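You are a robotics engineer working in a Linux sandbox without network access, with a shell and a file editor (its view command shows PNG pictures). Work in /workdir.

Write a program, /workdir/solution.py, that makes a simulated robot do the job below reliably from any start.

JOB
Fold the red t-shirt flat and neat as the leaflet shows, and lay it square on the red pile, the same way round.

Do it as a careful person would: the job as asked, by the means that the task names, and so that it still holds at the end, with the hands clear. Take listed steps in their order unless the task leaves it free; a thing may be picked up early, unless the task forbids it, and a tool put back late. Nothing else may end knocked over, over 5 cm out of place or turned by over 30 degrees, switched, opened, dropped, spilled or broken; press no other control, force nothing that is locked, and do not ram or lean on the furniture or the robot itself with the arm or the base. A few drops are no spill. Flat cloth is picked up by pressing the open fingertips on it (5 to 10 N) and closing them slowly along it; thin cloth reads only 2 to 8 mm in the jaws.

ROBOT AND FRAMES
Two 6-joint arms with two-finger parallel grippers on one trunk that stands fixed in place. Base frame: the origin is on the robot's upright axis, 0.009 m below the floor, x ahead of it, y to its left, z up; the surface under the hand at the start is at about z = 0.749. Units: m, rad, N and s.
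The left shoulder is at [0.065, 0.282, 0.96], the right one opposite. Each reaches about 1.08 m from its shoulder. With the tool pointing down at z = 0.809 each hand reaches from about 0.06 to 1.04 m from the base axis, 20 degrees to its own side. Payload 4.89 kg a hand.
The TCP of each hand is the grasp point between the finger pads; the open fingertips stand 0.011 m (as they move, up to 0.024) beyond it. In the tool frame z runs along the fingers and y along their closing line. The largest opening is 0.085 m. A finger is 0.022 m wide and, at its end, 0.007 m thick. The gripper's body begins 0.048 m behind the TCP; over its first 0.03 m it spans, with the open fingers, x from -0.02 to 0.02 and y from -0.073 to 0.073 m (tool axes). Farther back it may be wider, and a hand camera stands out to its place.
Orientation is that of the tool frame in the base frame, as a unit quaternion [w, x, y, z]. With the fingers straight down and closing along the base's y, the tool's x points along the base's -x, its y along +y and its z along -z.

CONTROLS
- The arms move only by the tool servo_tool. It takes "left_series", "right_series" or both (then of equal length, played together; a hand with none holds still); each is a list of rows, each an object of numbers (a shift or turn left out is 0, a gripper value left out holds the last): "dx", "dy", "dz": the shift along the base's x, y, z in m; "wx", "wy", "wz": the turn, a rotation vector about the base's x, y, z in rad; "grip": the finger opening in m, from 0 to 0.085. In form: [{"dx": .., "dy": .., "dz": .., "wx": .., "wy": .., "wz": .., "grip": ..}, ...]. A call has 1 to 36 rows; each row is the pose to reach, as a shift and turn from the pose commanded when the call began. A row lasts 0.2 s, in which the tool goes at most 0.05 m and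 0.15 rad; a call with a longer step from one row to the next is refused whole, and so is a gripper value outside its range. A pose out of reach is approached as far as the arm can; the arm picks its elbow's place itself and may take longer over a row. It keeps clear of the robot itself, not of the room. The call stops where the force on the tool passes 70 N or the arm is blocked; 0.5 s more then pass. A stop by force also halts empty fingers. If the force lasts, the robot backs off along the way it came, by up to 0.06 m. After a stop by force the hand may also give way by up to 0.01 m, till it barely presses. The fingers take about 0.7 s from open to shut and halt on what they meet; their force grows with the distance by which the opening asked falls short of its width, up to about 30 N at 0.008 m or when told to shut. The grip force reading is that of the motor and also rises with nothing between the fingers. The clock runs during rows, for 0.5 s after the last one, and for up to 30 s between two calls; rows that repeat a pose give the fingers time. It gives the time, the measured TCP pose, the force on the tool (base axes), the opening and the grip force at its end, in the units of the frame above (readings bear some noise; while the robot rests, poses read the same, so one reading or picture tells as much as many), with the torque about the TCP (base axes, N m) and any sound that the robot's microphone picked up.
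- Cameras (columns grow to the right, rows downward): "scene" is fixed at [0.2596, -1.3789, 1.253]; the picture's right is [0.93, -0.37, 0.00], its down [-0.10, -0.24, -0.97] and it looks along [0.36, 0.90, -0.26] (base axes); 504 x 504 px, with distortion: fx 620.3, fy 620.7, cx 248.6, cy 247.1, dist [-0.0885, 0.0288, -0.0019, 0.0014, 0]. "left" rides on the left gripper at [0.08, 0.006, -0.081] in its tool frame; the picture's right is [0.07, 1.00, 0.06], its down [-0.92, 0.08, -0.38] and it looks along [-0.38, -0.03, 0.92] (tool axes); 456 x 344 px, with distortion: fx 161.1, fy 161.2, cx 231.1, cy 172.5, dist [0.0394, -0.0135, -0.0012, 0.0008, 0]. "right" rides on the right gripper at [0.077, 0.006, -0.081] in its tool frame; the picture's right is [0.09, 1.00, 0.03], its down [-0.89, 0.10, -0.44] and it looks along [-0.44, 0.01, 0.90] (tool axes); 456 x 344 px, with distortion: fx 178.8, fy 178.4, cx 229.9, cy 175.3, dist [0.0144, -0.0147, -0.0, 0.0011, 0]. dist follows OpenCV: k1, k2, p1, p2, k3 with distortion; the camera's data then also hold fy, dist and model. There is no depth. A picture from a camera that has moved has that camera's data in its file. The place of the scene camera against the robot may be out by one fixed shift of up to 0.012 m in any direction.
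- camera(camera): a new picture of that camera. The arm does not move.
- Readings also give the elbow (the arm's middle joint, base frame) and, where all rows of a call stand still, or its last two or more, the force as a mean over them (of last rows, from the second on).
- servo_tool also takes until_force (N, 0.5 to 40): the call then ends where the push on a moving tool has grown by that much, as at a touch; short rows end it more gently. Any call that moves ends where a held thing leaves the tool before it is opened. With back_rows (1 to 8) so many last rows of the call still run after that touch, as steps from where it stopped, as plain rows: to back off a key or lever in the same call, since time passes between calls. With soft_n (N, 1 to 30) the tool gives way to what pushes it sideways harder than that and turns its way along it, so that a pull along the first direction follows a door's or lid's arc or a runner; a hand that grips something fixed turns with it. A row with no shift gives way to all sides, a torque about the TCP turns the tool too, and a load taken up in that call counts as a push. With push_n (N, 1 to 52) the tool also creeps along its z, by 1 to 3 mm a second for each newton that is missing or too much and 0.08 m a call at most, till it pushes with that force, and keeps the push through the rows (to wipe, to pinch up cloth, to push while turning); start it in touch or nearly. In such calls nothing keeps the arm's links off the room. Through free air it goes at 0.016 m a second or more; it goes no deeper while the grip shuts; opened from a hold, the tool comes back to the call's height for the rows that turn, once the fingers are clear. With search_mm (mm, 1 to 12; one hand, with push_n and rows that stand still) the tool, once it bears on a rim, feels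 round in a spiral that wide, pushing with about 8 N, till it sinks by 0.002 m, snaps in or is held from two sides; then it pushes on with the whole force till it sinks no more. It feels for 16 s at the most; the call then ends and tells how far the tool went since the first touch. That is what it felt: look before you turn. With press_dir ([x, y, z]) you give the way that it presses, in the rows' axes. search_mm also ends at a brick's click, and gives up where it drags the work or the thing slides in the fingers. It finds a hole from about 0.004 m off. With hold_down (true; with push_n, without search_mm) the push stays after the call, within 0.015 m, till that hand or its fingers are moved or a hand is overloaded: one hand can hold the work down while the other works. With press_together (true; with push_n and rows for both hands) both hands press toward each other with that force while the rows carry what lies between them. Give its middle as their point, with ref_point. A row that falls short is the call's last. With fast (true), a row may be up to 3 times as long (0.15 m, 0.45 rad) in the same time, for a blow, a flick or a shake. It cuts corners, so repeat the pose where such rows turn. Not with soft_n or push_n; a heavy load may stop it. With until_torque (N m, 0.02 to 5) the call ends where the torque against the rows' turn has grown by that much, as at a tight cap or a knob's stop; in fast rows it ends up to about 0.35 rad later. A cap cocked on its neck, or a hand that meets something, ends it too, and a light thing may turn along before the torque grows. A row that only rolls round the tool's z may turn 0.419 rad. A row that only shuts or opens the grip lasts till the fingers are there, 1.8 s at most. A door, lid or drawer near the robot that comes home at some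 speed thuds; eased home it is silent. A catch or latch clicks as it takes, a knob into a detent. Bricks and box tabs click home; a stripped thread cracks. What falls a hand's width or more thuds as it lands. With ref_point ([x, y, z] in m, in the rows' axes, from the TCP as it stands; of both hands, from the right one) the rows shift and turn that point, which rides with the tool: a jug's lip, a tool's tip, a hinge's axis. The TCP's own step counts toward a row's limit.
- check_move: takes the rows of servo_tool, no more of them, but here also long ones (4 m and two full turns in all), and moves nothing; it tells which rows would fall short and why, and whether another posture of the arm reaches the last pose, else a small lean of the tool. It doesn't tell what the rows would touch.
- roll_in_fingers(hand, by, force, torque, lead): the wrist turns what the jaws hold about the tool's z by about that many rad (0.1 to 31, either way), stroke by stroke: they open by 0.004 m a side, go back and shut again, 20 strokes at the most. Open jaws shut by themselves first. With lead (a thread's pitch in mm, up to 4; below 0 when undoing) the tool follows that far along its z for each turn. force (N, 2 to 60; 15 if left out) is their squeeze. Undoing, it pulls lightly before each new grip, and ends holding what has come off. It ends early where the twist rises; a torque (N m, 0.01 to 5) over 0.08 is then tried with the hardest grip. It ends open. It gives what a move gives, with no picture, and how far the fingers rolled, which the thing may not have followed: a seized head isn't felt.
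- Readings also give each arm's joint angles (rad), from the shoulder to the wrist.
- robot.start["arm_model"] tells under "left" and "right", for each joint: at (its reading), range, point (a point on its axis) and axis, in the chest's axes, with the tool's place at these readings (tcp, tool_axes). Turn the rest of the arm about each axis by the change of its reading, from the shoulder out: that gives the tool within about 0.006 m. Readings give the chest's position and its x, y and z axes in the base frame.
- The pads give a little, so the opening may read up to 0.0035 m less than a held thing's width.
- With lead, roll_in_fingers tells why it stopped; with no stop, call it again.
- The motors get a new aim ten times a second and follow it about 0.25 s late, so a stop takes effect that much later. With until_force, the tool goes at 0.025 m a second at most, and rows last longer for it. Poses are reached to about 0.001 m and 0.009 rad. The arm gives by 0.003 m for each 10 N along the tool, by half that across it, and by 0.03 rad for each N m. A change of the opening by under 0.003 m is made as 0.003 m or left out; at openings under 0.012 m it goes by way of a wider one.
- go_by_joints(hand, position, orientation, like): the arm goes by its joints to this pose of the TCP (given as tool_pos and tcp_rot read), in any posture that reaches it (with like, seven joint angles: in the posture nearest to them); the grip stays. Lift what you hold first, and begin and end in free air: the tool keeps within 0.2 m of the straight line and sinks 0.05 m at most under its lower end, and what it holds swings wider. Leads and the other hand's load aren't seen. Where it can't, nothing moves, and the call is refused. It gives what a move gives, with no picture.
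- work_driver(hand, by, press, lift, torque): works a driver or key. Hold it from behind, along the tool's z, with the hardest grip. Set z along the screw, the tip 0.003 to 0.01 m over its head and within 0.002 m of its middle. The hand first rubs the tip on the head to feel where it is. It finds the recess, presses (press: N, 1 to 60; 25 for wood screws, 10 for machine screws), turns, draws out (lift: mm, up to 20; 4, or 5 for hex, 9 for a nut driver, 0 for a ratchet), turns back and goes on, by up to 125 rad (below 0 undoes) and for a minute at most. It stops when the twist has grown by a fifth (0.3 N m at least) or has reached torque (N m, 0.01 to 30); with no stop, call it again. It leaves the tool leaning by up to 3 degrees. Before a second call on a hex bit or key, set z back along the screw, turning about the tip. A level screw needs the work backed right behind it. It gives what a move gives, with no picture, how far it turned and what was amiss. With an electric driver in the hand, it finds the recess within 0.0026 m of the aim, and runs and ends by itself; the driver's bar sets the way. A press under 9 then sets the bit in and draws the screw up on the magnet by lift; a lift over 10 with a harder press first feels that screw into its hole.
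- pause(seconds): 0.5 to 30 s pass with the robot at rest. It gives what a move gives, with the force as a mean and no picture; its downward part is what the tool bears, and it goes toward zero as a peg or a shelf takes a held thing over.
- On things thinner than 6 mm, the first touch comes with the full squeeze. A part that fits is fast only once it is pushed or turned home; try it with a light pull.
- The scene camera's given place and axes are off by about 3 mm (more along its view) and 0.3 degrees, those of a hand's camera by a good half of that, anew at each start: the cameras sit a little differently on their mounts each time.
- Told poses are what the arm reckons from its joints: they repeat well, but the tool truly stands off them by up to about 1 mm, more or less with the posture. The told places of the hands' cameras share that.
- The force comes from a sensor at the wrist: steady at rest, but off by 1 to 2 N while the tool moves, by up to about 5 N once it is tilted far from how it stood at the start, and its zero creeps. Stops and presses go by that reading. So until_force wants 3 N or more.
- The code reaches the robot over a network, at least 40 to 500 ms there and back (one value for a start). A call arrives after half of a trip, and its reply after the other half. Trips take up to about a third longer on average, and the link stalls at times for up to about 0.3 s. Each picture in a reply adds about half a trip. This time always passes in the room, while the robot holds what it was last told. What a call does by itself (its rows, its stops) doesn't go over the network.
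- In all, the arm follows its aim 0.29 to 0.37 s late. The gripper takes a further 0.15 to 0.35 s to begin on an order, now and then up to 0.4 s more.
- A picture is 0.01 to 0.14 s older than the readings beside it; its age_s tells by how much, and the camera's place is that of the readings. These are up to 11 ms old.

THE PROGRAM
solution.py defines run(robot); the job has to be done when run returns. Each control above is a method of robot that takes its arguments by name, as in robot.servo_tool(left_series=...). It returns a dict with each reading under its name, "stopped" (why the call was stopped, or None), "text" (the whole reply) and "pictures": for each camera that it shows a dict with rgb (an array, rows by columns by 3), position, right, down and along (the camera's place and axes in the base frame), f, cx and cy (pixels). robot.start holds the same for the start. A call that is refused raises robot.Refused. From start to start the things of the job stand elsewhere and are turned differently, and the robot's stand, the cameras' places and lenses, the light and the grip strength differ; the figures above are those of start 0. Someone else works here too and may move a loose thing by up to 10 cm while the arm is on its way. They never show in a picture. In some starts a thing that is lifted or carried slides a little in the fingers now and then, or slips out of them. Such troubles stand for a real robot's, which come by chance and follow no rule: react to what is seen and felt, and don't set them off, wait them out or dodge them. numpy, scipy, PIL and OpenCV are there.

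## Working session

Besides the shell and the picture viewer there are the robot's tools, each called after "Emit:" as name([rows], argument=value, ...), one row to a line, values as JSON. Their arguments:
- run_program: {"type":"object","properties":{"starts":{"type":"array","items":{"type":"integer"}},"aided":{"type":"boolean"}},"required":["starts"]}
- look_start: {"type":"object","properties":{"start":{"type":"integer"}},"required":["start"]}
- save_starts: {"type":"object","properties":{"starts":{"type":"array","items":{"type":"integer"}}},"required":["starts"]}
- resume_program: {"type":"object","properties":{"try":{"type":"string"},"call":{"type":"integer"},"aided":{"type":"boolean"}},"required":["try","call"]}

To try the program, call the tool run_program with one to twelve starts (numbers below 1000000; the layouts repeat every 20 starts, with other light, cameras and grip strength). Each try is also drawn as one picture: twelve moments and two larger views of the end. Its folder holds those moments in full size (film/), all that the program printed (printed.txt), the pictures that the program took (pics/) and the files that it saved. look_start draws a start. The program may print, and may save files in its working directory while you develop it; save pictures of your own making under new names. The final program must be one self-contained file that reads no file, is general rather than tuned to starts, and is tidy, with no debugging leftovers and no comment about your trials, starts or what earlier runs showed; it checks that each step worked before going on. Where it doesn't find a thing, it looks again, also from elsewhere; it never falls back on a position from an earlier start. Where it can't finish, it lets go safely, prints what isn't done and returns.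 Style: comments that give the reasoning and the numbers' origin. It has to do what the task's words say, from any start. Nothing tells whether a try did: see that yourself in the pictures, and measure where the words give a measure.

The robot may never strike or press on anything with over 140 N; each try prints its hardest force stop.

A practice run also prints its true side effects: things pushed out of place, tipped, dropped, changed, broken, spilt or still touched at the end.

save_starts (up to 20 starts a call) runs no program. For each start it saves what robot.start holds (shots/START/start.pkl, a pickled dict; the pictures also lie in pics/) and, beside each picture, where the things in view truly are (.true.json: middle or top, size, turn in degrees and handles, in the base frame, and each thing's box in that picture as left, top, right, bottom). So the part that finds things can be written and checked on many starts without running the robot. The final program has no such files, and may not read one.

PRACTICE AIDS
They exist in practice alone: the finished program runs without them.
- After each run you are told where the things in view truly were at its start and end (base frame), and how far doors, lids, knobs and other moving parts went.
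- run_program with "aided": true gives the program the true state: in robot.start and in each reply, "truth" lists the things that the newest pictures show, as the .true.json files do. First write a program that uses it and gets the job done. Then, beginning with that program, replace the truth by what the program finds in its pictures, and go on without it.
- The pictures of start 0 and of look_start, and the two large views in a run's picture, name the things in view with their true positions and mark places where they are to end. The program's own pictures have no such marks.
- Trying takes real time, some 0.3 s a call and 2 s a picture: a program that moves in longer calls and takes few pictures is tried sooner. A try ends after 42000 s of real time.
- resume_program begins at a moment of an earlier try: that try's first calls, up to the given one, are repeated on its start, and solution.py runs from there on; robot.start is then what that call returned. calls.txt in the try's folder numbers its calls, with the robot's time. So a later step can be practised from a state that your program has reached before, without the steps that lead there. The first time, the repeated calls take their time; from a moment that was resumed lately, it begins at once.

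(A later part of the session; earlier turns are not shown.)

```bash
cd /workdir && cat src/c_arms.py src/dev.py
```

```text
# ---------------------------------------------------------------- the arms' shape and reach
#
# A pose is six numbers: the place of the shut fingertips, the yaw of the line along which
# the fingers close (0: along y), and the level direction in which the fingers lean, as long
# as their angle from the vertical. Blending such numbers never winds the wrist the long way.

# Lengths between the joint axes, from robot.start['arm_model'].
UPPER_ARM, FOREARM, WRIST_INSET, WRIST_LINK, WRIST_TO_TCP = 0.425, 0.392, 0.134, 0.100, 0.242
TCP_TO_TIP = 0.024
REACH = UPPER_ARM + FOREARM - 0.008     # short of the straight elbow, where the arm crawls
ROLL_RANGE = 2.9                        # the last joint ends at 3.05 rad
BALLS = np.array([0.06, 0.06, 0.07, 0.07, 0.05, 0.05, 0.05,      # upper arm, elbow, forearm
                  0.06, 0.06, 0.06, 0.05, 0.045,                 # wrist and gripper body
                  0.03, 0.026, 0.026, 0.02])                     # camera, knuckles, fingers
UP = np.array([0, 0, 1.0])


def rotation_of(poses):
    flat = poses.reshape(-1, 6)
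    lean = Rotation.from_rotvec(np.c_[flat[:, 5], -flat[:, 4], np.zeros(len(flat))])
    turned = (lean * Rotation.from_rotvec(flat[:, 3:4] * UP)).as_matrix()
    return (turned * [-1, 1, -1]).reshape(poses.shape[:-1] + (3, 3))


def pose_from(tcp, rotation, near_yaw):
    fingers = rotation[:, 2]
    slope = np.hypot(*fingers[:2])
    pose = np.r_[tcp + TCP_TO_TIP * fingers, 0, fingers[:2] * np.arctan2(slope, -fingers[2]) / max(slope, 1e-9)]
    rest = rotation_of(pose).T @ rotation
    pose[3] = near_yaw + wrap(-angle_of(rest[:, 0]) - near_yaw)
    return pose


def pose_at(xy, z, closing, lean=(0, 0)):
    """The pose with the fingertips at a place, closing along a level direction."""
    return np.r_[xy, z, angle_of(closing) - np.pi / 2, lean]


def raised(pose, by):
    return pose + np.r_[0, 0, by, 0, 0, 0]


def tip_rise(opening):
    """How far open fingertips stand back from shut ones: 13 mm wide open, on 57 mm links."""
    return 0.057 - np.sqrt(0.057 ** 2 - (opening / 2 - 0.0063) ** 2)


class Arm:
    """Where an arm's links are in a pose, elbow up."""

    def __init__(self, hand, start):
        self.side = SIDE[hand]
        self.base = np.add(start['arm_model'][hand]['point'][0], start['chest position'])
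        self.home = np.r_[self.base + [0.42, 0.03 * self.side, 0.17], 0, 0, 0]

    def shape(self, poses):
        """Middles of balls that cover the arm, its overreach, and its joints' spare travel."""
        rotation = rotation_of(poses)
        tool_x, tool_y, tool_z = np.moveaxis(rotation, -1, 0)
        tip = poses[..., :3]
        wrist = tip - (WRIST_TO_TCP + TCP_TO_TIP) * tool_z
        out = wrist - self.base
        radius = np.maximum(np.hypot(out[..., 0], out[..., 1]), 0.14)
        bearing = np.arctan2(out[..., 1], out[..., 0]) + self.side * np.arcsin(WRIST_INSET / radius)
        ahead = np.stack([np.cos(bearing), np.sin(bearing), 0 * bearing], -1)
        across = np.cross(UP, ahead)
        link = np.cross(tool_z, across)
        off_singular = np.linalg.norm(link, axis=-1)
        link /= np.maximum(off_singular, 1e-6)[..., None]
        knee = wrist - WRIST_LINK * link
        run, rise = ((knee - self.base) * ahead).sum(-1), knee[..., 2] - self.base[2]
        span = np.hypot(run, rise)
        lift = np.arctan2(rise, run) + np.arccos(np.clip(
            (UPPER_ARM ** 2 + span ** 2 - FOREARM ** 2) / (2 * UPPER_ARM * span), -1, 1))
        upper = UPPER_ARM * (np.cos(lift)[..., None] * ahead + np.sin(lift)[..., None] * UP)
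        inset = -self.side * WRIST_INSET * across
        elbow, end = self.base + upper, knee - inset
        balls = [self.base + inset + f * upper for f in (0.4, 0.7, 1)]
        balls += [elbow + f * (end - elbow) for f in (0, 0.25, 0.5, 0.75, 1)]
        balls += [knee, wrist, tip - 0.19 * tool_z, tip - 0.12 * tool_z, tip - 0.11 * tool_z + 0.085 * tool_x,
                  tip - 0.075 * tool_z + 0.04 * tool_y, tip - 0.075 * tool_z - 0.04 * tool_y, tip - 0.02 * tool_z]
        roll = np.arctan2((np.cross(link, tool_x) * tool_z).sum(-1), -(link * tool_x).sum(-1))
        wound = poses[..., 3] - bearing
        roll = wound + wrap(roll - wound)
        spare = np.minimum.reduce([span - 0.25, radius - 0.25, 0.3 * (off_singular - 0.45),
                                   0.3 * (ROLL_RANGE - np.abs(roll))])
        return np.stack(balls, -2), span - REACH, spare

    def drawn_in(self, poses):
        """The poses, each brought toward the shoulder by as much as it is out of reach."""
        poses = np.array(poses, float)
        for _ in range(4):
            out = poses[..., :2] - self.base[:2]
            over = np.maximum(self.shape(poses)[1], 0)
            poses[..., :2] -= out * (over / np.linalg.norm(out, axis=-1))[..., None]
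        return poses


def gap_between(balls, other):
    apart = np.linalg.norm(balls[..., :, None, :] - other[..., None, :, :], axis=-1)
    return (apart - BALLS - BALLS[:, None]).min((-1, -2))


class Room:
    """What has been found out about the table and the things on it."""

    def __init__(self):
        self.z = ROUGH_TABLE_Z
        self.table = self.leaflet = self.pile = None
        self.pile_height = 0.065

    def gap(self, balls):
        """The least clearance of an arm from the things; fingers may touch table and pile."""
        height = balls[..., 2] - self.z
        gap = (height - BALLS)[..., :-1].min(-1) + 0.015
        if self.table:
            # Beyond the table's ends stand other furniture, up to 0.15 m higher.
            beyond = np.abs(self.table.local(balls)[..., 1]) - TABLE_SIZE[1] / 2
            gap = np.minimum(gap, (np.maximum(0.2 - beyond, height - 0.17) - BALLS).min(-1))
        if self.pile:
            apart = np.maximum(self.pile.outside(balls), height - self.pile_height + 0.015)
            gap = np.minimum(gap, (apart - BALLS)[..., :-1].min(-1))
        if self.leaflet:
            behind_foot = self.leaflet.local(balls)[..., 0] + LEAFLET_SIZE[0] / 2
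            off_face = (height * LEAFLET_LEAN - behind_foot * LEAFLET_HEIGHT) / np.hypot(LEAFLET_LEAN, LEAFLET_HEIGHT)
            apart = np.maximum.reduce([self.leaflet.outside(balls), height - LEAFLET_HEIGHT, off_face])
            gap = np.minimum(gap, (apart - BALLS).min(-1) - 0.015)
        return gap

    def free(self, points):
        """How far points on the table are from its rim, the pile and the leaflet."""
        return np.minimum.reduce([-self.table.outside(points), self.pile.outside(points),
                                  self.leaflet.outside(points) - 0.01])


# ---------------------------------------------------------------- choosing hands and leans

IMPOSSIBLE = 100.0
LEVEL_LEANS = np.radians([0, 8, -8, 16, -16, 24, -24, 32, -32])
FREE_LEANS = np.array([[0, 0]] + [np.radians(tilt) * heading(a) for tilt in (12, 25, 40, 58)
                                  for a in np.radians(np.arange(0, 360, 36))])


def tightness(gap):
    """The cost of a clearance: nothing from 4 cm on, and prohibitive below zero."""
    return np.where(gap < 0, IMPOSSIBLE * (1 - gap), (np.maximum(0.04 - gap, 0) / 0.04) ** 2)


class Planner:
    """Fits wished-for tracks of poses to the arms.

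    Fingers that press on the table must both touch it, so in a track's `pressed` stages a
    hand may lean only about its closing line; in the others any way. A hand may also be
    turned by half a turn, and by `turns` where the closing line is not critical.
    """

    def __init__(self, arms, room):
        self.arms, self.room = arms, room

    def choices(self, hand, tracks, pressed, turn):
        """For tracks (..., stage, 6): poses (..., stage, lean, 6), their balls and their costs."""
        arm = self.arms[hand]
        tracks = np.array(tracks, float)
        yaw = np.unwrap(tracks[..., 3], axis=-1) + turn
        out = tracks[..., :2] - arm.base[:2]
        wound = yaw - np.arctan2(out[..., 1], out[..., 0]) - 0.2 * arm.side
        middle = (wound.max(-1, keepdims=True) + wound.min(-1, keepdims=True)) / 2
        tracks[..., 3] = yaw + wrap(middle) - middle
        leans = np.broadcast_to(FREE_LEANS, tracks.shape[:-1] + FREE_LEANS.shape).copy()
        level = np.resize(LEVEL_LEANS, len(FREE_LEANS))[:, None]
        weight = np.ones((tracks.shape[-2], 1))
        for stage in pressed:
            leans[..., stage, :, :] = level * np.moveaxis(heading(tracks[..., stage, 3]), 0, -1)[..., None, :]
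            weight[stage] = 8
        poses = np.repeat(tracks[..., None, :], len(FREE_LEANS), -2)
        poses[..., 4:] += leans
        balls, over, spare = arm.shape(poses)
        gap = np.minimum.reduce([self.room.gap(balls), spare, -4 * over])
        return poses, balls, tightness(gap) + weight * (leans ** 2).sum(-1)

    def rough_cost(self, tracks, pressed=(0,), hands=HANDS):
        """The cost of many sets of tracks (set, track, stage, 6), the arms taken one by one."""
        cost = {hand: np.min([self.choices(hand, tracks, pressed, turn)[2].min(-1).sum(-1)
                              for turn in (0, np.pi)], 0) for hand in hands}
        return np.min([sum(cost[hand][:, k] for k, hand in enumerate(order))
                       for order in itertools.permutations(hands, np.shape(tracks)[1])], 0)

    def plan(self, tracks, pressed=(0,), turns=(0,), orders=None, held=False):
        """The cheapest way to follow one or two tracks: its cost, and poses for each hand.

        `orders` lists which hands may take the tracks. With `held`, the yaws stay as given.
        """
        best = (np.inf, None)
        for order in orders or itertools.permutations(HANDS, len(tracks)):
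            ways = []
            for hand, track in zip(order, tracks):
                found = [(3 * turn ** 2, *self.choices(hand, track, pressed, turn + half))
                         for turn in turns for half in ((0,) if held else (0, np.pi))]
                ways.append([(way[0] + way[3].min(-1).sum(), *way) for way in found])
            for pair in sorted(itertools.product(*ways), key=lambda pair: sum(way[0] for way in pair))[:12]:
                if sum(way[0] for way in pair) >= best[0] or best[1] and max(way[0] for way in pair) > IMPOSSIBLE:
                    break
                cost, poses = self.together([way[2:] for way in pair])
                cost += sum(way[1] for way in pair)
                if cost < best[0]:
                    best = (cost, dict(zip(order, poses)))
        return best

    @staticmethod
    def together(ways):
        """Stage by stage, the leans that keep the arms apart and change least."""
        total, chosen = 0, []
        extra = [np.zeros(2) for _ in ways]
        for stage in range(len(ways[0][0])):
            leans = [poses[stage, :, 4:] - poses[stage, 0, 4:] for poses, _, _ in ways]
            costs = [way[2][stage] + 0.5 * ((lean - before) ** 2).sum(-1)
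                     for way, lean, before in zip(ways, leans, extra)]
            picks = [cost.argmin() for cost in costs]
            least = sum(cost.min() for cost in costs)
            if len(ways) == 2:
                first, second = (way[1][stage].astype(np.float32) for way in ways)
                if least < IMPOSSIBLE and gap_between(first[picks[0]], second[picks[1]]) < 0.04:
                    both = costs[0][:, None] + costs[1] + tightness(gap_between(first[:, None], second))
                    picks, least = np.unravel_index(both.argmin(), both.shape), both.min()
            total += least
            extra = [lean[k] for lean, k in zip(leans, picks)]
            chosen.append([way[0][stage, k] for way, k in zip(ways, picks)])
        return total, np.swapaxes(chosen, 0, 1)


# ---------------------------------------------------------------- moving and looking

ROW_SHIFT, ROW_TURN, CALL_ROWS = 0.044, 0.14, 36      # just inside servo_tool's limits
WIDE_OPEN = 0.085
PRESS_N = 7                                           # the task asks for 5 to 10 N on cloth


class Hands:
    """The robot's controls in terms of poses."""

    def __init__(self, robot, room):
        self.robot, self.room = robot, room
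        self.arms = {hand: Arm(hand, robot.start) for hand in HANDS}
        self.pose = {hand: np.zeros(6) for hand in HANDS}
        self.note(robot.start)

    def note(self, reply):
        self.reply = reply
        for hand in HANDS:
            rotation = Rotation.from_quat(np.roll(reply[hand + '_tcp_rot'], -1)).as_matrix()
            self.pose[hand] = pose_from(np.array(reply[hand + '_tool_pos']), rotation, self.pose[hand][3])

    def width(self, hand):
        return self.reply[hand + '_width']

    def force(self, hand):
        return np.array(self.reply[hand + '_ft_force'])

    def blend(self, tracks, pace=ROW_SHIFT):
        """Poses row by row from where the hands are through the stages of their tracks."""
        stops = np.array([np.vstack([self.pose[hand], track]) for hand, track in tracks.items()])
        paces = np.broadcast_to(pace, stops.shape[1] - 1)
        rows = []
        for k, step in enumerate(paces):
            leg = stops[:, k + 1] - stops[:, k]
            turn = np.hypot(leg[:, 3], np.linalg.norm(leg[:, 4:], axis=1)).max() * 1.15
            count = int(np.ceil(max(np.linalg.norm(leg[:, :3], axis=1).max() / step,
                                    turn / (ROW_TURN * max(1, step / ROW_SHIFT)), 1)))
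            rows += [stops[:, k] + leg * (n + 1) / count for n in range(count)]
        return dict(zip(tracks, np.swapaxes(rows, 0, 1)))

    def play(self, rows, grip=None, **options):
        """Run rows of poses; `grip` is one opening or one for each row. True if a touch ended it."""
        count = len(next(iter(rows.values())))
        for first in range(0, count, CALL_ROWS):
            part = slice(first, first + CALL_ROWS)
            series = {}
            for hand, poses in rows.items():
                poses = np.vstack([self.pose[hand], poses[part]])
                rotation = rotation_of(poses)
                tcp = poses[:, :3] - TCP_TO_TIP * rotation[:, :, 2]
                steps = np.c_[tcp[1:] - tcp[0], Rotation.from_matrix(rotation[1:] @ rotation[0].T).as_rotvec()]
                if grip is not None:
                    steps = np.c_[steps, np.broadcast_to(grip, count)[part]]
                series[hand + '_series'] = [dict(zip(('dx', 'dy', 'dz', 'wx', 'wy', 'wz', 'grip'), step))
                                            for step in steps.tolist()]
            try:
                self.note(self.robot.servo_tool(**series, **options))
            except self.robot.Refused as refusal:
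                raise Setback(f'a move was refused: {refusal}')
            stopped = self.reply['stopped']
            if stopped and 'as much as was asked' in stopped:
                return True
            if stopped:
                raise Setback(stopped)
            short = max(np.linalg.norm(self.pose[hand][:3] - poses[part][-1][:3]) for hand, poses in rows.items())
            if short > 0.015 and 'push_n' not in options:
                raise Setback(f'a hand fell short by {short:.3f} m')
        return False

    def follow(self, tracks, pace=ROW_SHIFT, grip=None, **options):
        if np.max(pace) > ROW_SHIFT:
            options['fast'] = True
        return self.play(self.blend(tracks, pace), grip, **options)

    def clearance(self, rows):
        """The least gap along rows of poses, for the arms against each other and the things."""
        shapes = [self.arms[hand].shape(np.atleast_2d(rows.get(hand, self.pose[hand]))) for hand in HANDS]
        return min(gap_between(shapes[0][0], shapes[1][0]).min(),
                   *(min(self.room.gap(balls).min(), spare.min() + 0.02) for balls, _, spare in shapes))

    def go(self, goals, grip=None, then=None):
        """Bring empty hands to poses through free air. A hand with no goal makes way, also for
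        the tracks `then` that are to follow."""
        goals = dict(goals)
        for hand in HANDS:
            if hand not in goals:
                other, = goals
                ahead = self.blend({other: np.vstack([goals[other], *(then or {}).values()])})[other]
                crowded = gap_between(self.arms[other].shape(ahead)[0], self.arms[hand].shape(self.pose[hand])[0])
                goals[hand] = self.arms[hand].home if crowded.min() < 0.08 else self.pose[hand]
        best = (-np.inf, None)
        for height, *styles in itertools.product((0.13, 0.34), *[('direct', 'early', 'late', 'by home')] * 2):
            tracks = {}
            for hand, style in zip(HANDS, styles):
                leave, arrive = (raised(pose, max(0, self.room.z + height - pose[2]))
                                 for pose in (self.pose[hand], goals[hand]))
                middle = {'direct': (leave + arrive) / 2, 'early': arrive, 'late': leave,
                          'by home': self.arms[hand].home}[style]
                tracks[hand] = [leave, middle, arrive, goals[hand]]
            rows = {hand: self.arms[hand].drawn_in(poses) for hand, poses in self.blend(tracks, 0.04).items()}
            worth = min(self.clearance(rows), 0.03) - 2e-4 * len(rows['left'])
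            if worth > best[0]:
                best = (worth, rows)
        if self.clearance(best[1]) < min(self.clearance({}), 0) - 0.015:
            raise Setback('no clear way for the hands')
        self.play(best[1], grip)

    def picture(self, hand):
        """A picture from a hand's camera, with a mask of what the robot itself hides in it."""
        picture = dict(self.robot.camera(camera=hand)['pictures'][hand])
        rows, cols = picture['rgb'].shape[:2]
        pixels = np.stack(np.meshgrid(np.arange(1.5, cols, 4), np.arange(1.5, rows, 4)), -1)
        lens = np.array([[picture['f'], 0, picture['cx']], [0, picture.get('fy', picture['f']), picture['cy']], [0, 0, 1]])
        flat = cv2.undistortPoints(pixels.reshape(-1, 1, 2), lens, np.array(picture.get('dist', (0,) * 5), float))[:, 0]
        rays = np.c_[flat, np.ones(len(flat))] @ np.array([picture['right'], picture['down'], picture['along']])
        rays /= np.linalg.norm(rays, axis=1, keepdims=True)
        # Its own fingers hide all beyond the line from the lens over the fingertips' edge.
        rotation = rotation_of(self.pose[hand])
        to_edge = (self.pose[hand][:3] - picture['position']) @ rotation + [0.015, 0, 0.002]
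        in_tool = rays @ rotation
        hidden = in_tool[:, 0] * to_edge[2] < in_tool[:, 2] * to_edge[0]
        for other in HANDS:
            balls = self.arms[other].shape(self.pose[other])[0] - picture['position']
            for ball, radius in list(zip(balls, BALLS + 0.025))[:8 if other == hand else None]:
                hidden |= rays @ ball > np.sqrt(max(ball @ ball - radius ** 2, 0))
        picture['hidden'] = cv2.resize(hidden.reshape(pixels.shape[:2]).astype(np.uint8), (cols, rows),
                                       interpolation=cv2.INTER_NEAREST)
        return picture

    def viewpoint(self, hand, target, height, over=None):
        """A pose from which a hand's camera sees the target from as nearly above `over` as the
        arm allows, and its cost. The clear part of the picture lies around the fingers' direction."""
        arm = self.arms[hand]
        over = target if over is None else over
        out = unit(over - arm.base[:2])
        back, turn, tilt, higher = lattice(np.arange(-0.06, 0.7, 0.03), np.radians([0, 25, -25, 50, -50]),
                                           np.radians([0, 7]), [0, 0.08, 0.16]).reshape(-1, 4).T
        lens = np.c_[over - back[:, None] * out, self.room.z + height + higher]
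        yaw = angle_of(out) + turn
        aim = target - lens[:, :2]
        slope = np.maximum(np.linalg.norm(aim, axis=1), 1e-6)
        lean = aim * (np.arctan2(slope, height + higher) / slope)[:, None] + (heading(yaw) * (tilt - 0.06)).T
        poses = np.c_[lens, yaw, lean]
        poses[:, :3] += rotation_of(poses) @ [-0.078, 0, 0.105]
        balls, too_far, spare = arm.shape(poses)
        cost = (0.1 * tightness(np.minimum.reduce([self.room.gap(balls), spare, -4 * too_far]))
                + np.abs(back) + 0.02 * np.abs(turn) + 0.3 * tilt + 0.6 * higher)
        return cost.min(), poses[cost.argmin()]

    def look(self, target, height, over=None, hands=HANDS):
        """A picture of a place on the table, taken by the hand that has the better view."""
        views = {hand: self.viewpoint(hand, target, height, over) for hand in hands}
        hand = min(views, key=lambda hand: views[hand][0] + 0.05 * np.linalg.norm(views[hand][1][:3] - self.arms[hand].home[:3]))
        goals = {other: self.arms[other].home for other in HANDS}
        goals[hand] = views[hand][1]
        self.go(goals)
        return self.picture(hand)


# ---------------- development only
import os, time, pickle, builtins
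_LOG = open('log.txt', 'w')
def log(*a):
    with np.printoptions(precision=3, suppress=True, linewidth=200):
        builtins.print(*a, file=_LOG, flush=True)
try: START = int(os.getcwd().split('start')[-1].split('_')[0])
except ValueError: START = 0
class Spy:
    def __init__(s, robot):
        s.r = robot; s.start = robot.start; s.Refused = robot.Refused; s.n = 0; s.t0 = time.time(); s.truth = None; s.all = []; s.t = 0
    def camera(s, camera):
        r = s.r.camera(camera=camera); s.n += 1
        s.all = r.get('truth', [])
        for t in s.all:
            if t['name'] == 'red t-shirt' and t != s.truth:
                new = s.truth is None or t['own_corners'] != s.truth['own_corners']
                s.truth = t
                if new: log(f'#{s.n}   truth', t['own_corners'], t['neck'], t['top_z'], t['lies_open'])
        return r
    def servo_tool(s, **k):
        import sys
        f = sys._getframe(1); names = []
        while f and len(names) < 2:
            if f.f_code.co_name not in ('play', 'follow'): names.append(f.f_code.co_name)
            f = f.f_back
        r = s.r.servo_tool(**k); s.n += 1
        if names[0] != 'go' or r['stopped']:
            log(f"#{s.n} [{time.time()-s.t0:.0f} t={r['time']} +{r['time']-s.t:.1f}] {names[0]}", *[f"{h[0]}:{np.round(r[h+'_tool_pos'],3).tolist()} F{r[h+'_ft_force']} w{r[h+'_width']} g{r[h+'_finger_force']}".replace(', ', ' ') for h in HANDS if h+'_series' in k], (r['stopped'] or '')[11:75])
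        s.t = r['time']
        return r
    def __getattr__(s, name):
        s.n += 1
        return getattr(s.r, name)
_pic = Hands.picture
def _picture(self, hand):
    p = _pic(self, hand)
    os.makedirs('pk', exist_ok=True); pickle.dump(p, open(f'pk/{self.robot.n:03d}_{hand}.pkl', 'wb'))
    return p
Hands.picture = _picture
```

```bash
cd /workdir && cat src/base0.py src/e3.py tools.py sheet.py t_survey.py
```

```text
import time, pickle, builtins
_LOG=open('log.txt','w')
def print(*a, flush=False):
    builtins.print(*a, file=_LOG, flush=True)
import numpy as np, cv2
from scipy.spatial.transform import Rotation as Rot

DOWN = np.array([[-1.,0,0],[0,1,0],[0,0,-1]])
def pose_R(yaw=0., lean=0., lean_dir=0.):
    """yaw about z, then fingers lean by `lean` toward compass direction lean_dir (deg)."""
    R = Rot.from_euler('z', yaw, degrees=True).as_matrix() @ DOWN
    a = np.radians(lean_dir)
    return Rot.from_rotvec(np.radians(lean)*np.array([np.sin(a), -np.cos(a), 0])).as_matrix() @ R

class Arms:
    def __init__(s, robot):
        s.r = robot; s.last = robot.start; s.p = {}; s.R = {}; s.n = 0; s.t0 = time.time()
        s.sync()
    def sync(s):
        for h in ('left','right'):
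            s.p[h] = np.array(s.last[h+'_tool_pos'], float)
            w,x,y,z = s.last[h+'_tcp_rot']; s.R[h] = Rot.from_quat([x,y,z,w]).as_matrix()
    def log(s, tag):
        r = s.last
        print(f"[{time.time()-s.t0:6.1f} t={r['time']}] {tag}", *[f"{h[0]}:{r[h+'_tool_pos']} F{r[h+'_ft_force']} w{r[h+'_width']} g{r[h+'_finger_force']}" for h in ('left','right')], r['stopped'], flush=True)
    def play(s, paths, tag='', **kw):
        n = len(next(iter(paths.values())))
        for i in range(0, n, 36):
            args = {}
            for h, path in paths.items():
                rows = []
                for p,R,g in path[i:i+36]:
                    d = p - s.p[h]; w = Rot.from_matrix(R @ s.R[h].T).as_rotvec()
                    row = dict(zip(('dx','dy','dz','wx','wy','wz'), map(float, [*d,*w])))
                    if g is not None: row['grip'] = float(g)
                    rows.append(row)
                args[h+'_series'] = rows
            s.last = s.r.servo_tool(**args, **kw)
            s.log(tag)
            if s.last['stopped'] or 'push_n' in kw:
                print('   ', s.last['text'].replace('\n',' | ')[:300])
                s.sync()
                if s.last['stopped']: return False
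            else:
                for h, path in paths.items():
                    s.p[h], s.R[h] = path[i:i+36][-1][:2]
                    if np.linalg.norm(s.p[h]-s.last[h+'_tool_pos'])>0.008:
                        print('   SHORT', s.last['text'].replace('\n',' | ')[:400]); s.sync(); return False
        return True
    def move(s, tag='', step=0.045, n=1, **kw):
        goals = {h: kw.pop(h) for h in ('left','right') if h in kw}
        G = {}
        for h, g in goals.items():
            p,R,grip = (list(g)+[None,None])[:3]
            p = s.p[h] if p is None else np.array(p,float); R = s.R[h] if R is None else R
            w = Rot.from_matrix(R @ s.R[h].T).as_rotvec()
            n = max(n, int(np.ceil(np.linalg.norm(p-s.p[h])/step)), int(np.ceil(np.linalg.norm(w)/0.14)))
            G[h] = p,w,grip
        return s.play({h: [(s.p[h]+(p-s.p[h])*k/n, Rot.from_rotvec(w*k/n).as_matrix()@s.R[h], grip) for k in range(1,n+1)] for h,(p,w,grip) in G.items()}, tag, **kw)
    def look(s, *cams):
        out = []
        for c in cams:
            r = s.r.camera(camera=c); out.append(r['pictures'][c])
            for t in r.get('truth', []) if isinstance(r.get('truth', []), list) else r['truth']['things']:
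                if t['name']=='red t-shirt': s.truth = t; print('   truth', c, t['own_corners'], t['neck'], t['top_z'], t['lies_open'])
        return out
def ext(w): return 0.024-(0.057-np.sqrt(0.057**2-(w/2-0.0063)**2))
def unit(v): v=np.asarray(v,float); return v/np.linalg.norm(v)
def yaw_for(close_dir, near=0):
    y=np.degrees(np.arctan2(close_dir[1],close_dir[0]))-90
    return (y-near+90)%180-90+near
class X(Arms):
    def path(s, tag, legs, **kw):
        """legs: list of (dict hand->(p,R,grip), step, nmin)"""
        hands=sorted({h for l in legs for h in l[0]})
        cur={h:(s.p[h],s.R[h]) for h in hands}; out={h:[] for h in hands}
        for goals,step,n in legs:
            G={}
            for h in hands:
                p,R,g=(list(goals.get(h,()))+[None]*3)[:3]
                p=cur[h][0] if p is None else np.array(p,float); R=cur[h][1] if R is None else R
                w=Rot.from_matrix(R@cur[h][1].T).as_rotvec()
                n=max(n,int(np.ceil(np.linalg.norm(p-cur[h][0])/step)),int(np.ceil(np.linalg.norm(w)/(0.4 if kw.get('fast') else 0.14))))
                G[h]=p,R,w,g
            for h,(p,R,w,g) in G.items():
                out[h]+=[(cur[h][0]+(p-cur[h][0])*k/n,Rot.from_rotvec(w*k/n).as_matrix()@cur[h][1],g) for k in range(1,n+1)]
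                cur[h]=p,R
        return s.play(out,tag,**kw)
    def pinch(s, spec, w=0.04, push=True):
        z=s.zt
        s.path('above',[({h:([*p[:2],max(z+0.1,s.p[h][2]-0.1)],R,w) for h,(p,R) in spec.items()},0.12,2),({h:([*p[:2],z+0.05],R,w) for h,(p,R) in spec.items()},0.1,2),({h:([*p[:2],z+ext(w)+(0.003 if push else 0.0)],) for h,(p,R) in spec.items()},0.015,2)],fast=True)
        legs=[({h:(None,None,g) for h in spec},1,1) for g in (w*.66,w*.33,0)]
        if push: s.path('pinch',[({h:() for h in spec},1,2)]+legs,push_n=7)
        else: s.path('pinch',legs[-1:])
    def tr(s,*cams):
        s.look(*cams); return np.array(s.truth['own_corners']),np.array(s.truth['centre'])
    def stretch(s,x,z,yc,d0,d1):
        R=s.R
        for d in np.arange(d0,d1,0.025):
            s.move('stretch',left=([x,yc+d/2,z],),right=([x,yc-d/2,z],))
            f=(s.last['right_ft_force'][1]-s.last['left_ft_force'][1])/2
            if d==d0: f0=f
            if f-f0>1.5: break
        return d
def run(robot):
    import os
    A=X(robot); print(os.getcwd())
    key=round(float(robot.start['pictures']['scene']['position'][0]),2)
    V={0.13:0,0.01:1,0.11:2,-0.08:3,0.23:4}.get(key,5); builtins.print('variant',V)
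    C,c=A.tr('left'); z0=C[0][2]
    A.move('pre',left=([0.5,0.35,z0+0.04],pose_R(),0.04))
    A.move('touch',left=([0.5,0.35,z0],),step=0.002,until_force=4)
    A.zt=zt=A.last['left_tool_pos'][2]-ext(0.04); print('zt',zt,'truth',z0)
    A.move('up',left=([0.5,0.35,z0+0.2],))
    def grasp_at(p,toward,inset,radial,near=0):
        d=unit((toward-p)[:2]); q=p[:2]+inset*d
        return q,pose_R(yaw_for(d if radial else [-d[1],d[0]],near))
    yc=0.12
    def lay(d,x0,x1,H,yaw={'left':0,'right':0},fling=False):
        P=lambda x,z,l:{h:([x,yc+sg*d/2,z],pose_R(yaw[h],l,0)) for h,sg in (('left',1),('right',-1))}
        if fling: A.path('fling',[(P(0.40,zt+H,20),0.06,1),(P(x0,zt+H,35),0.14,1),(P(x0-0.2,zt+H-0.3,15),0.13,1),(P(x1+0.05,zt+0.07,0),0.08,1),(P(x1,zt+0.035,0),0.03,1)],fast=True)
        else: A.path('lay',[(P(x0,zt+H,35 if x0>.6 else 10),0.045,1),(P(x1-0.05*np.sign(x1-x0),zt+0.10,0 if x1<.6 else 20),0.045,1),(P(x1,zt+0.035,0 if x1<.6 else 20),0.03,1)])
        A.move('open',left=(None,None,0.04),right=(None,None,0.04))
        A.path('up',[({h:(A.p[h]+[0,0,0.1],) for h in A.p},0.05,1),({'left':([0.55,yc+0.15,zt+0.35],pose_R(),.085),'right':([0.55,yc-0.2,zt+0.35],pose_R(),.085)},0.12,1)],fast=True)
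        return A.tr('left','right','scene')
    if V in (0,1,5):
        radial=V==0; push=V!=5
        A.pinch({'left':grasp_at(C[3],c,0.012 if radial else 0.022,radial)},push=push)
        A.path('lift',[({'left':(A.p['left']+[0,0,0.05],)},0.03,1),({'left':([0.55,0.0,zt+0.72],pose_R(0,40,-40))},0.09,1),({},1,3)],fast=True)
        A.tr('scene','left')
        A.path('rope',[({'left':([0.55,0.45,zt+0.33],pose_R()),'right':([0.5,-0.08,zt+0.2],pose_R())},0.07,1)],fast=True)
        C,c=A.tr('right','scene'); k=np.argmin(C[:,1]); print('far corner',k)
        A.pinch({'right':grasp_at(C[k],c,0.012 if radial else 0.022,radial,45)},push=push)
        ya=0 if radial else 80
        A.path('lift2',[({'right':(A.p['right']+[0,0,0.05],)},0.03,1),({'left':([0.65,yc+0.26,zt+0.45],pose_R(-ya,15,0)),'right':([0.65,yc-0.26,zt+0.45],pose_R(ya,15,0))},0.09,1)],fast=True)
        d=A.stretch(0.65,zt+0.45,yc,0.53,0.75); A.tr('scene','left','right')
        lay(d-0.01,0.72,0.36,0.43,{'left':-ya,'right':ya})
    else:
        radial=V==3; push=V!=4
        A.pinch({'left':grasp_at(C[3],c,0.012 if radial else 0.022,radial)},push=push)
        A.path('drag',[({'left':(A.p['left']+[0,0,0.04],)},0.03,1),({'left':([0.52,0.42,zt+0.12],),'right':([0.5,-0.1,zt+0.2],pose_R())},0.06,1)],fast=True)
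        C,c=A.tr('right','scene')
        A.pinch({'right':grasp_at(C[2],c,0.008 if radial else 0.015,radial,45)},push=push)
        ya=0 if radial else 80
        A.path('lift2',[({'right':(A.p['right']+[0,-0.04,0.03],)},0.03,1),({'left':([0.55,yc+0.21,zt+0.55],pose_R(-ya,20,0)),'right':([0.55,yc-0.21,zt+0.55],pose_R(ya,20,0))},0.09,1)],fast=True)
        d=A.stretch(0.55,zt+0.55,yc,0.44,0.7); A.tr('scene','left','right')
        lay(d-0.015,0.78,0.33,0.54,{'left':-ya,'right':ya},fling=V==4)
import numpy as np, cv2, pickle, json
def project(p, X):
    X=np.asarray(X,float); R=np.array([p['right'],p['down'],p['along']],float)
    c=(X-np.array(p['position']))@R.T
    z=c[...,2]; x=c[...,0]/z; y=c[...,1]/z
    k1,k2,p1,p2,k3=p.get('dist',[0]*5); r2=x*x+y*y
    g=1+k1*r2+k2*r2*r2+k3*r2**3
    xd=x*g+2*p1*x*y+p2*(r2+2*x*x); yd=y*g+p1*(r2+2*y*y)+2*p2*x*y
    u=p['f']*xd+p['cx']; v=p.get('fy',p['f'])*yd+p['cy']
    bad=(z<=0.01)|(r2>3.6)
    return np.where(bad,-1e4,u),np.where(bad,-1e4,v)
def ortho(p,z,x0=0.1,x1=1.5,y0=-1.0,y1=0.9,res=0.005,rgb=None):
    xs=np.arange(x1,x0,-res); ys=np.arange(y1,y0,-res)
    X,Y=np.meshgrid(xs,ys,indexing='ij')
    u,v=project(p,np.stack([X,Y,X*0+z],-1))
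    return cv2.remap(p['rgb'] if rgb is None else rgb,u.astype('f4'),v.astype('f4'),cv2.INTER_LINEAR)
def grid(ims,n):
    ims=list(ims)
    h=max(i.shape[0] for i in ims); w=max(i.shape[1] for i in ims)
    ims=[cv2.copyMakeBorder(i,0,h-i.shape[0],0,w-i.shape[1],cv2.BORDER_CONSTANT) for i in ims]
    while len(ims)%n: ims.append(ims[0]*0)
    return np.vstack([np.hstack(ims[i:i+n]) for i in range(0,len(ims),n)])
def save(n,im): cv2.imwrite(n,np.ascontiguousarray(im[...,::-1]))
def loadpic(f):
    p=json.load(open(f[:-4]+'.json')); p['rgb']=np.ascontiguousarray(cv2.imread(f)[...,::-1]); return p
import sys,glob
from tools import *
ims=[]
for d in sys.argv[2:]:
    for f in sorted(glob.glob(d)):
        if '/000_' in f: continue
        im=cv2.imread(f)[...,::-1].copy()
        if 'left' in f or 'right' in f: im=im[::-1,::-1].copy()
        else: im=cv2.resize(im,None,fx=344/im.shape[0],fy=344/im.shape[0],interpolation=cv2.INTER_AREA)
        cv2.putText(im,f.split('start')[-1].replace('pics/','').replace('film/','')[:-4],(3,14),0,.5,(255,255,0),1); ims.append(im)
save('v/a.png',grid(ims,int(sys.argv[1])))
import glob,time,json,pickle,tools
exec(open('src/a_head.py').read()+open('src/b_vision.py').read())
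ims=[]
for i in [1, 2, 4, 7, 8, 10, 12, 13, 16, 18, 19, 6]:
    T=sum([json.load(open(f))['things'] for f in glob.glob(f'shots/{i}/pics/*.true.json')],[])
    z=[t for t in T if t['name']=='red t-shirt'][0]['own_corners'][0][2]-.001
    P=[tools.loadpic(f) for f in sorted(glob.glob(f'runs/003_start{i}/pics/*.png'))]
    for p in P:
        if p['f']<300: p['hidden']=np.zeros((344,456),'u1'); p['hidden'][195:]=1
    t0=time.time()
    H=P[3:]
    heap=find_shirts(H,ROUGH_TABLE_Z)[0]; t1=time.time()
    tb=find_table(P[2:],z,heap); t2=time.time()
    lf=find_leaflet(P[2:],z,tb); heap,pile=find_shirts(H+P[:2],z,tb); t3=time.time()
    print(i,heap.round(2),pile.round(2),tb.centre.round(3),round(np.degrees(tb.angle),1),lf.centre.round(3),round(np.degrees(wrap(lf.angle))),[(t['centre'],t['yaw']+90) for t in T if 'leaf' in t['name']][:1],np.diff([t0,t1,t2,t3]).round(1))
    o=tools.ortho(P[4],z,res=.005); a=tools.ortho(P[3],z,res=.005); o[:,:150]=a[:,:150]
    for fr in (tb,lf):
        c=fr.corners(); cv2.polylines(o,[np.int32(np.c_[(.9-c[:,1])/.005,(1.5-c[:,0])/.005])],True,(0,255,255))
    f=np.c_[lf.world([[-.0965,-.21],[-.0965,.21],[LEAFLET_LEAN-.0965,.21],[LEAFLET_LEAN-.0965,-.21]]),[z,z,z+.265,z+.265]]
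    for p in P[2:4]:
        o=p['rgb'].copy(); u,v,_=project(p,f); cv2.polylines(o,[np.int32(np.c_[u,v])],True,(0,255,255)); ims.append(o[150:494,250:] if len(o)>400 else o[:,:250])
tools.save('v/a.png',tools.grid(ims[:12],6))
```

```bash
cd /workdir && ls runs/008_start62/* runs/009_start62/* runs/010_start82/* && cat runs/008_start62/log.txt | cut -c1-220 | tail -32; python3 sheet.py 3 'runs/009_start62/pics/*.png' 'runs/010_start82/pics/*.png'
```

```text
runs/008_start62/calls.txt
runs/008_start62/film.png
runs/008_start62/log.txt
runs/008_start62/printed.txt
runs/008_start62/solution.py
runs/009_start62/calls.txt
runs/009_start62/film.png
runs/009_start62/log.txt
runs/009_start62/printed.txt
runs/009_start62/solution.py
runs/010_start82/calls.txt
runs/010_start82/film.png
runs/010_start82/log.txt
runs/010_start82/printed.txt
runs/010_start82/solution.py

runs/008_start62/film:
00_0s.png
01_6s.png
02_17s.png
03_17s.png
04_21s.png
05_31s.png
06_36s.png
07_38s.png
08_44s.png
09_44s.png
10_48s.png
11_49s.png

runs/008_start62/pics:
000_left.json
000_left.png
000_right.json
000_right.png
000_scene.json
000_scene.png
001_left.json
001_left.png
010_right.json
010_right.png
011_scene.json
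011_scene.png
019_scene.json
019_scene.png
020_left.json
020_left.png
021_right.json
021_right.png
026_left.json
026_left.png
027_right.json
027_right.png
028_scene.json
028_scene.png

runs/009_start62/film:
00_0s.png
01_0s.png
02_0s.png
03_6s.png
04_6s.png
05_6s.png
06_6s.png
07_6s.png
08_6s.png
09_8s.png
10_8s.png
11_8s.png

runs/009_start62/pics:
001_left.json
001_left.png
003_left.json
003_left.png
004_right.json
004_right.png
007_left.json
007_left.png
009_left.json
009_left.png

runs/010_start82/film:
00_0s.png
01_0s.png
02_0s.png
03_5s.png
04_5s.png
05_5s.png
06_5s.png
07_5s.png
08_5s.png
09_8s.png
10_8s.png
11_8s.png

runs/010_start82/pics:
001_left.json
001_left.png
003_left.json
003_left.png
004_right.json
004_right.png
007_left.json
007_left.png
009_left.json
009_left.png
/workdir/runs/008_start62
   truth left [[0.477, 0.062, 0.738], [0.55, 0.023, 0.741], [0.557, -0.034, 0.738], [0.489, 0.133, 0.738]] [0.658, 0.042, 0.746] 0.825 0.18
[   5.1 t=2.8] pre l:[0.4989, 0.3503, 0.7785] F[0.1, -0.1, 0.2] w0.04 g0.1 r:[0.5798, -0.3328, 1.0388] F[0.2, -0.4, 0.3] w0.0852 g0.2 None
[   7.3 t=5.9] touch l:[0.4997, 0.35, 0.7595] F[0.2, 0.1, 1.0] w0.04 g0.1 r:[0.5799, -0.3327, 1.0387] F[0.3, 0.0, 0.0] w0.0852 g0.0 stopped in row 12 (left hand): the force on the tool changed by as much as was asked; th
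    time: 5.9 | left_tool_pos: [0.4997, 0.35, 0.7595] | left_tcp_rot: [0.0, 0.0, 1.0, 0.0] | left_ft_force: [0.2, 0.1, 1.0] | left_torque: [-0.03, -0.01, -0.01] | left_width: 0.04 | left_finger_force: 0.1 | left_joint an
zt 0.737170893735756 truth 0.738
[   9.0 t=7.5] up l:[0.5002, 0.3503, 0.9379] F[0.0, 0.4, -0.6] w0.04 g0.1 r:[0.5799, -0.3326, 1.0387] F[0.0, 0.0, -0.2] w0.0852 g0.1 None
[  62.6 t=9.7] above l:[0.5041, 0.1165, 0.7665] F[-0.4, 1.4, 11.1] w0.0408 g1.6 r:[0.5798, -0.3328, 1.0389] F[0.1, -0.2, -0.3] w0.0852 g0.2 None
[ 435.4 t=17.1] pinch l:[0.5035, 0.1162, 0.7688] F[0.9, 0.3, 7.1] w0.0048 g9.1 r:[0.5797, -0.3329, 1.039] F[-0.5, -0.5, -0.3] w0.0852 g0.0 None
    time: 17.1 | left_tool_pos: [0.5035, 0.1162, 0.7688] | left_tcp_rot: [0.004, 0.419, 0.908, 0.0] | left_ft_force: [0.9, 0.3, 7.1] | left_mean force: [0.77, 0.65, 7.56] | left_torque: [-0.04, -0.07, 0.02] | left_width:
[ 529.6 t=20.4] drag l:[0.5206, 0.4198, 0.8547] F[0.4, -0.1, -0.7] w0.0044 g7.2 r:[0.5008, -0.1005, 0.9363] F[-0.1, -0.1, -0.2] w0.0852 g0.1 None
   truth right [[0.454, 0.389, 0.738], [0.508, 0.325, 0.741], [0.514, 0.256, 0.738], [0.476, 0.465, 0.772]] [0.63, 0.304, 0.745] 0.856 0.17
   truth scene [[0.454, 0.389, 0.738], [0.508, 0.325, 0.741], [0.514, 0.256, 0.738], [0.476, 0.464, 0.772]] [0.63, 0.304, 0.745] 0.856 0.17
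[ 668.3 t=23.2] above l:[0.5204, 0.4196, 0.8546] F[0.2, 0.0, -0.3] w0.0044 g7.3 r:[0.518, 0.2697, 0.7629] F[-0.8, -0.3, 3.5] w0.04 g0.3 None
[1078.2 t=31.0] pinch l:[0.5203, 0.4198, 0.8547] F[0.2, -0.1, -0.5] w0.0044 g7.8 r:[0.5188, 0.27, 0.7639] F[0.2, 0.9, 6.3] w0.004 g8.8 None
    time: 31.0 | left_tool_pos: [0.5203, 0.4198, 0.8547] | left_tcp_rot: [0.001, 0.419, 0.908, 0.0] | left_ft_force: [0.2, -0.1, -0.5] | left_mean force: [0.31, 0.02, -0.41] | left_torque: [0.01, 0.04, 0.0] | left_width:
[1177.7 t=34.5] lift2 l:[0.5492, 0.3312, 1.2874] F[0.6, -0.7, 0.2] w0.0036 g5.0 r:[0.55, -0.0889, 1.284] F[0.8, 0.0, -0.8] w0.0032 g6.7 None
[1234.8 t=36.4] stretch l:[0.5493, 0.3408, 1.2876] F[0.3, -1.2, -0.5] w0.0036 g5.0 r:[0.5492, -0.0994, 1.2834] F[0.1, 1.2, -0.8] w0.0032 g6.9 None
[1273.0 t=37.5] stretch l:[0.5493, 0.3522, 1.2873] F[0.6, -3.9, 0.0] w0.0036 g5.1 r:[0.5485, -0.1113, 1.2839] F[0.0, 3.2, -0.8] w0.0032 g6.8 None
   truth scene [[0.544, 0.334, 0.972], [0.538, -0.001, 0.963], [0.553, -0.128, 1.264], [0.54, 0.4, 1.2]] [0.555, 0.129, 1.153] 1.28 0.13
   truth left [[0.545, 0.334, 0.972], [0.539, -0.001, 0.963], [0.553, -0.128, 1.264], [0.54, 0.4, 1.2]] [0.556, 0.129, 1.153] 1.28 0.13
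   truth right [[0.545, 0.333, 0.972], [0.538, -0.001, 0.963], [0.553, -0.128, 1.264], [0.541, 0.4, 1.2]] [0.556, 0.129, 1.153] 1.28 0.13
[1455.1 t=43.6] lay l:[0.3295, 0.3456, 0.7729] F[0.7, -1.4, 0.9] w0.0036 g4.0 r:[0.3291, -0.1045, 0.7691] F[-0.1, 1.7, -0.3] w0.0032 g7.3 None
[1472.0 t=45.2] open l:[0.3294, 0.3456, 0.7729] F[0.4, 0.2, 0.4] w0.0408 g0.2 r:[0.3291, -0.1045, 0.7692] F[-0.4, 0.3, 0.0] w0.0404 g0.2 None
[1479.0 t=47.8] up l:[0.5491, 0.2712, 1.0875] F[0.1, -0.2, -0.3] w0.0852 g0.0 r:[0.5488, -0.0797, 1.0843] F[0.1, -0.2, -0.2] w0.0852 g0.1 None
   truth left [[0.599, 0.335, 0.743], [0.587, 0.0, 0.738], [0.33, -0.093, 0.743], [0.386, 0.406, 0.738]] [0.434, 0.133, 0.743] 0.769 0.64
   truth right [[0.599, 0.335, 0.743], [0.587, 0.0, 0.738], [0.33, -0.093, 0.743], [0.386, 0.406, 0.738]] [0.434, 0.133, 0.743] 0.769 0.64
   truth scene [[0.599, 0.335, 0.743], [0.587, 0.0, 0.738], [0.33, -0.093, 0.743], [0.386, 0.406, 0.738]] [0.434, 0.133, 0.743] 0.769 0.64
```

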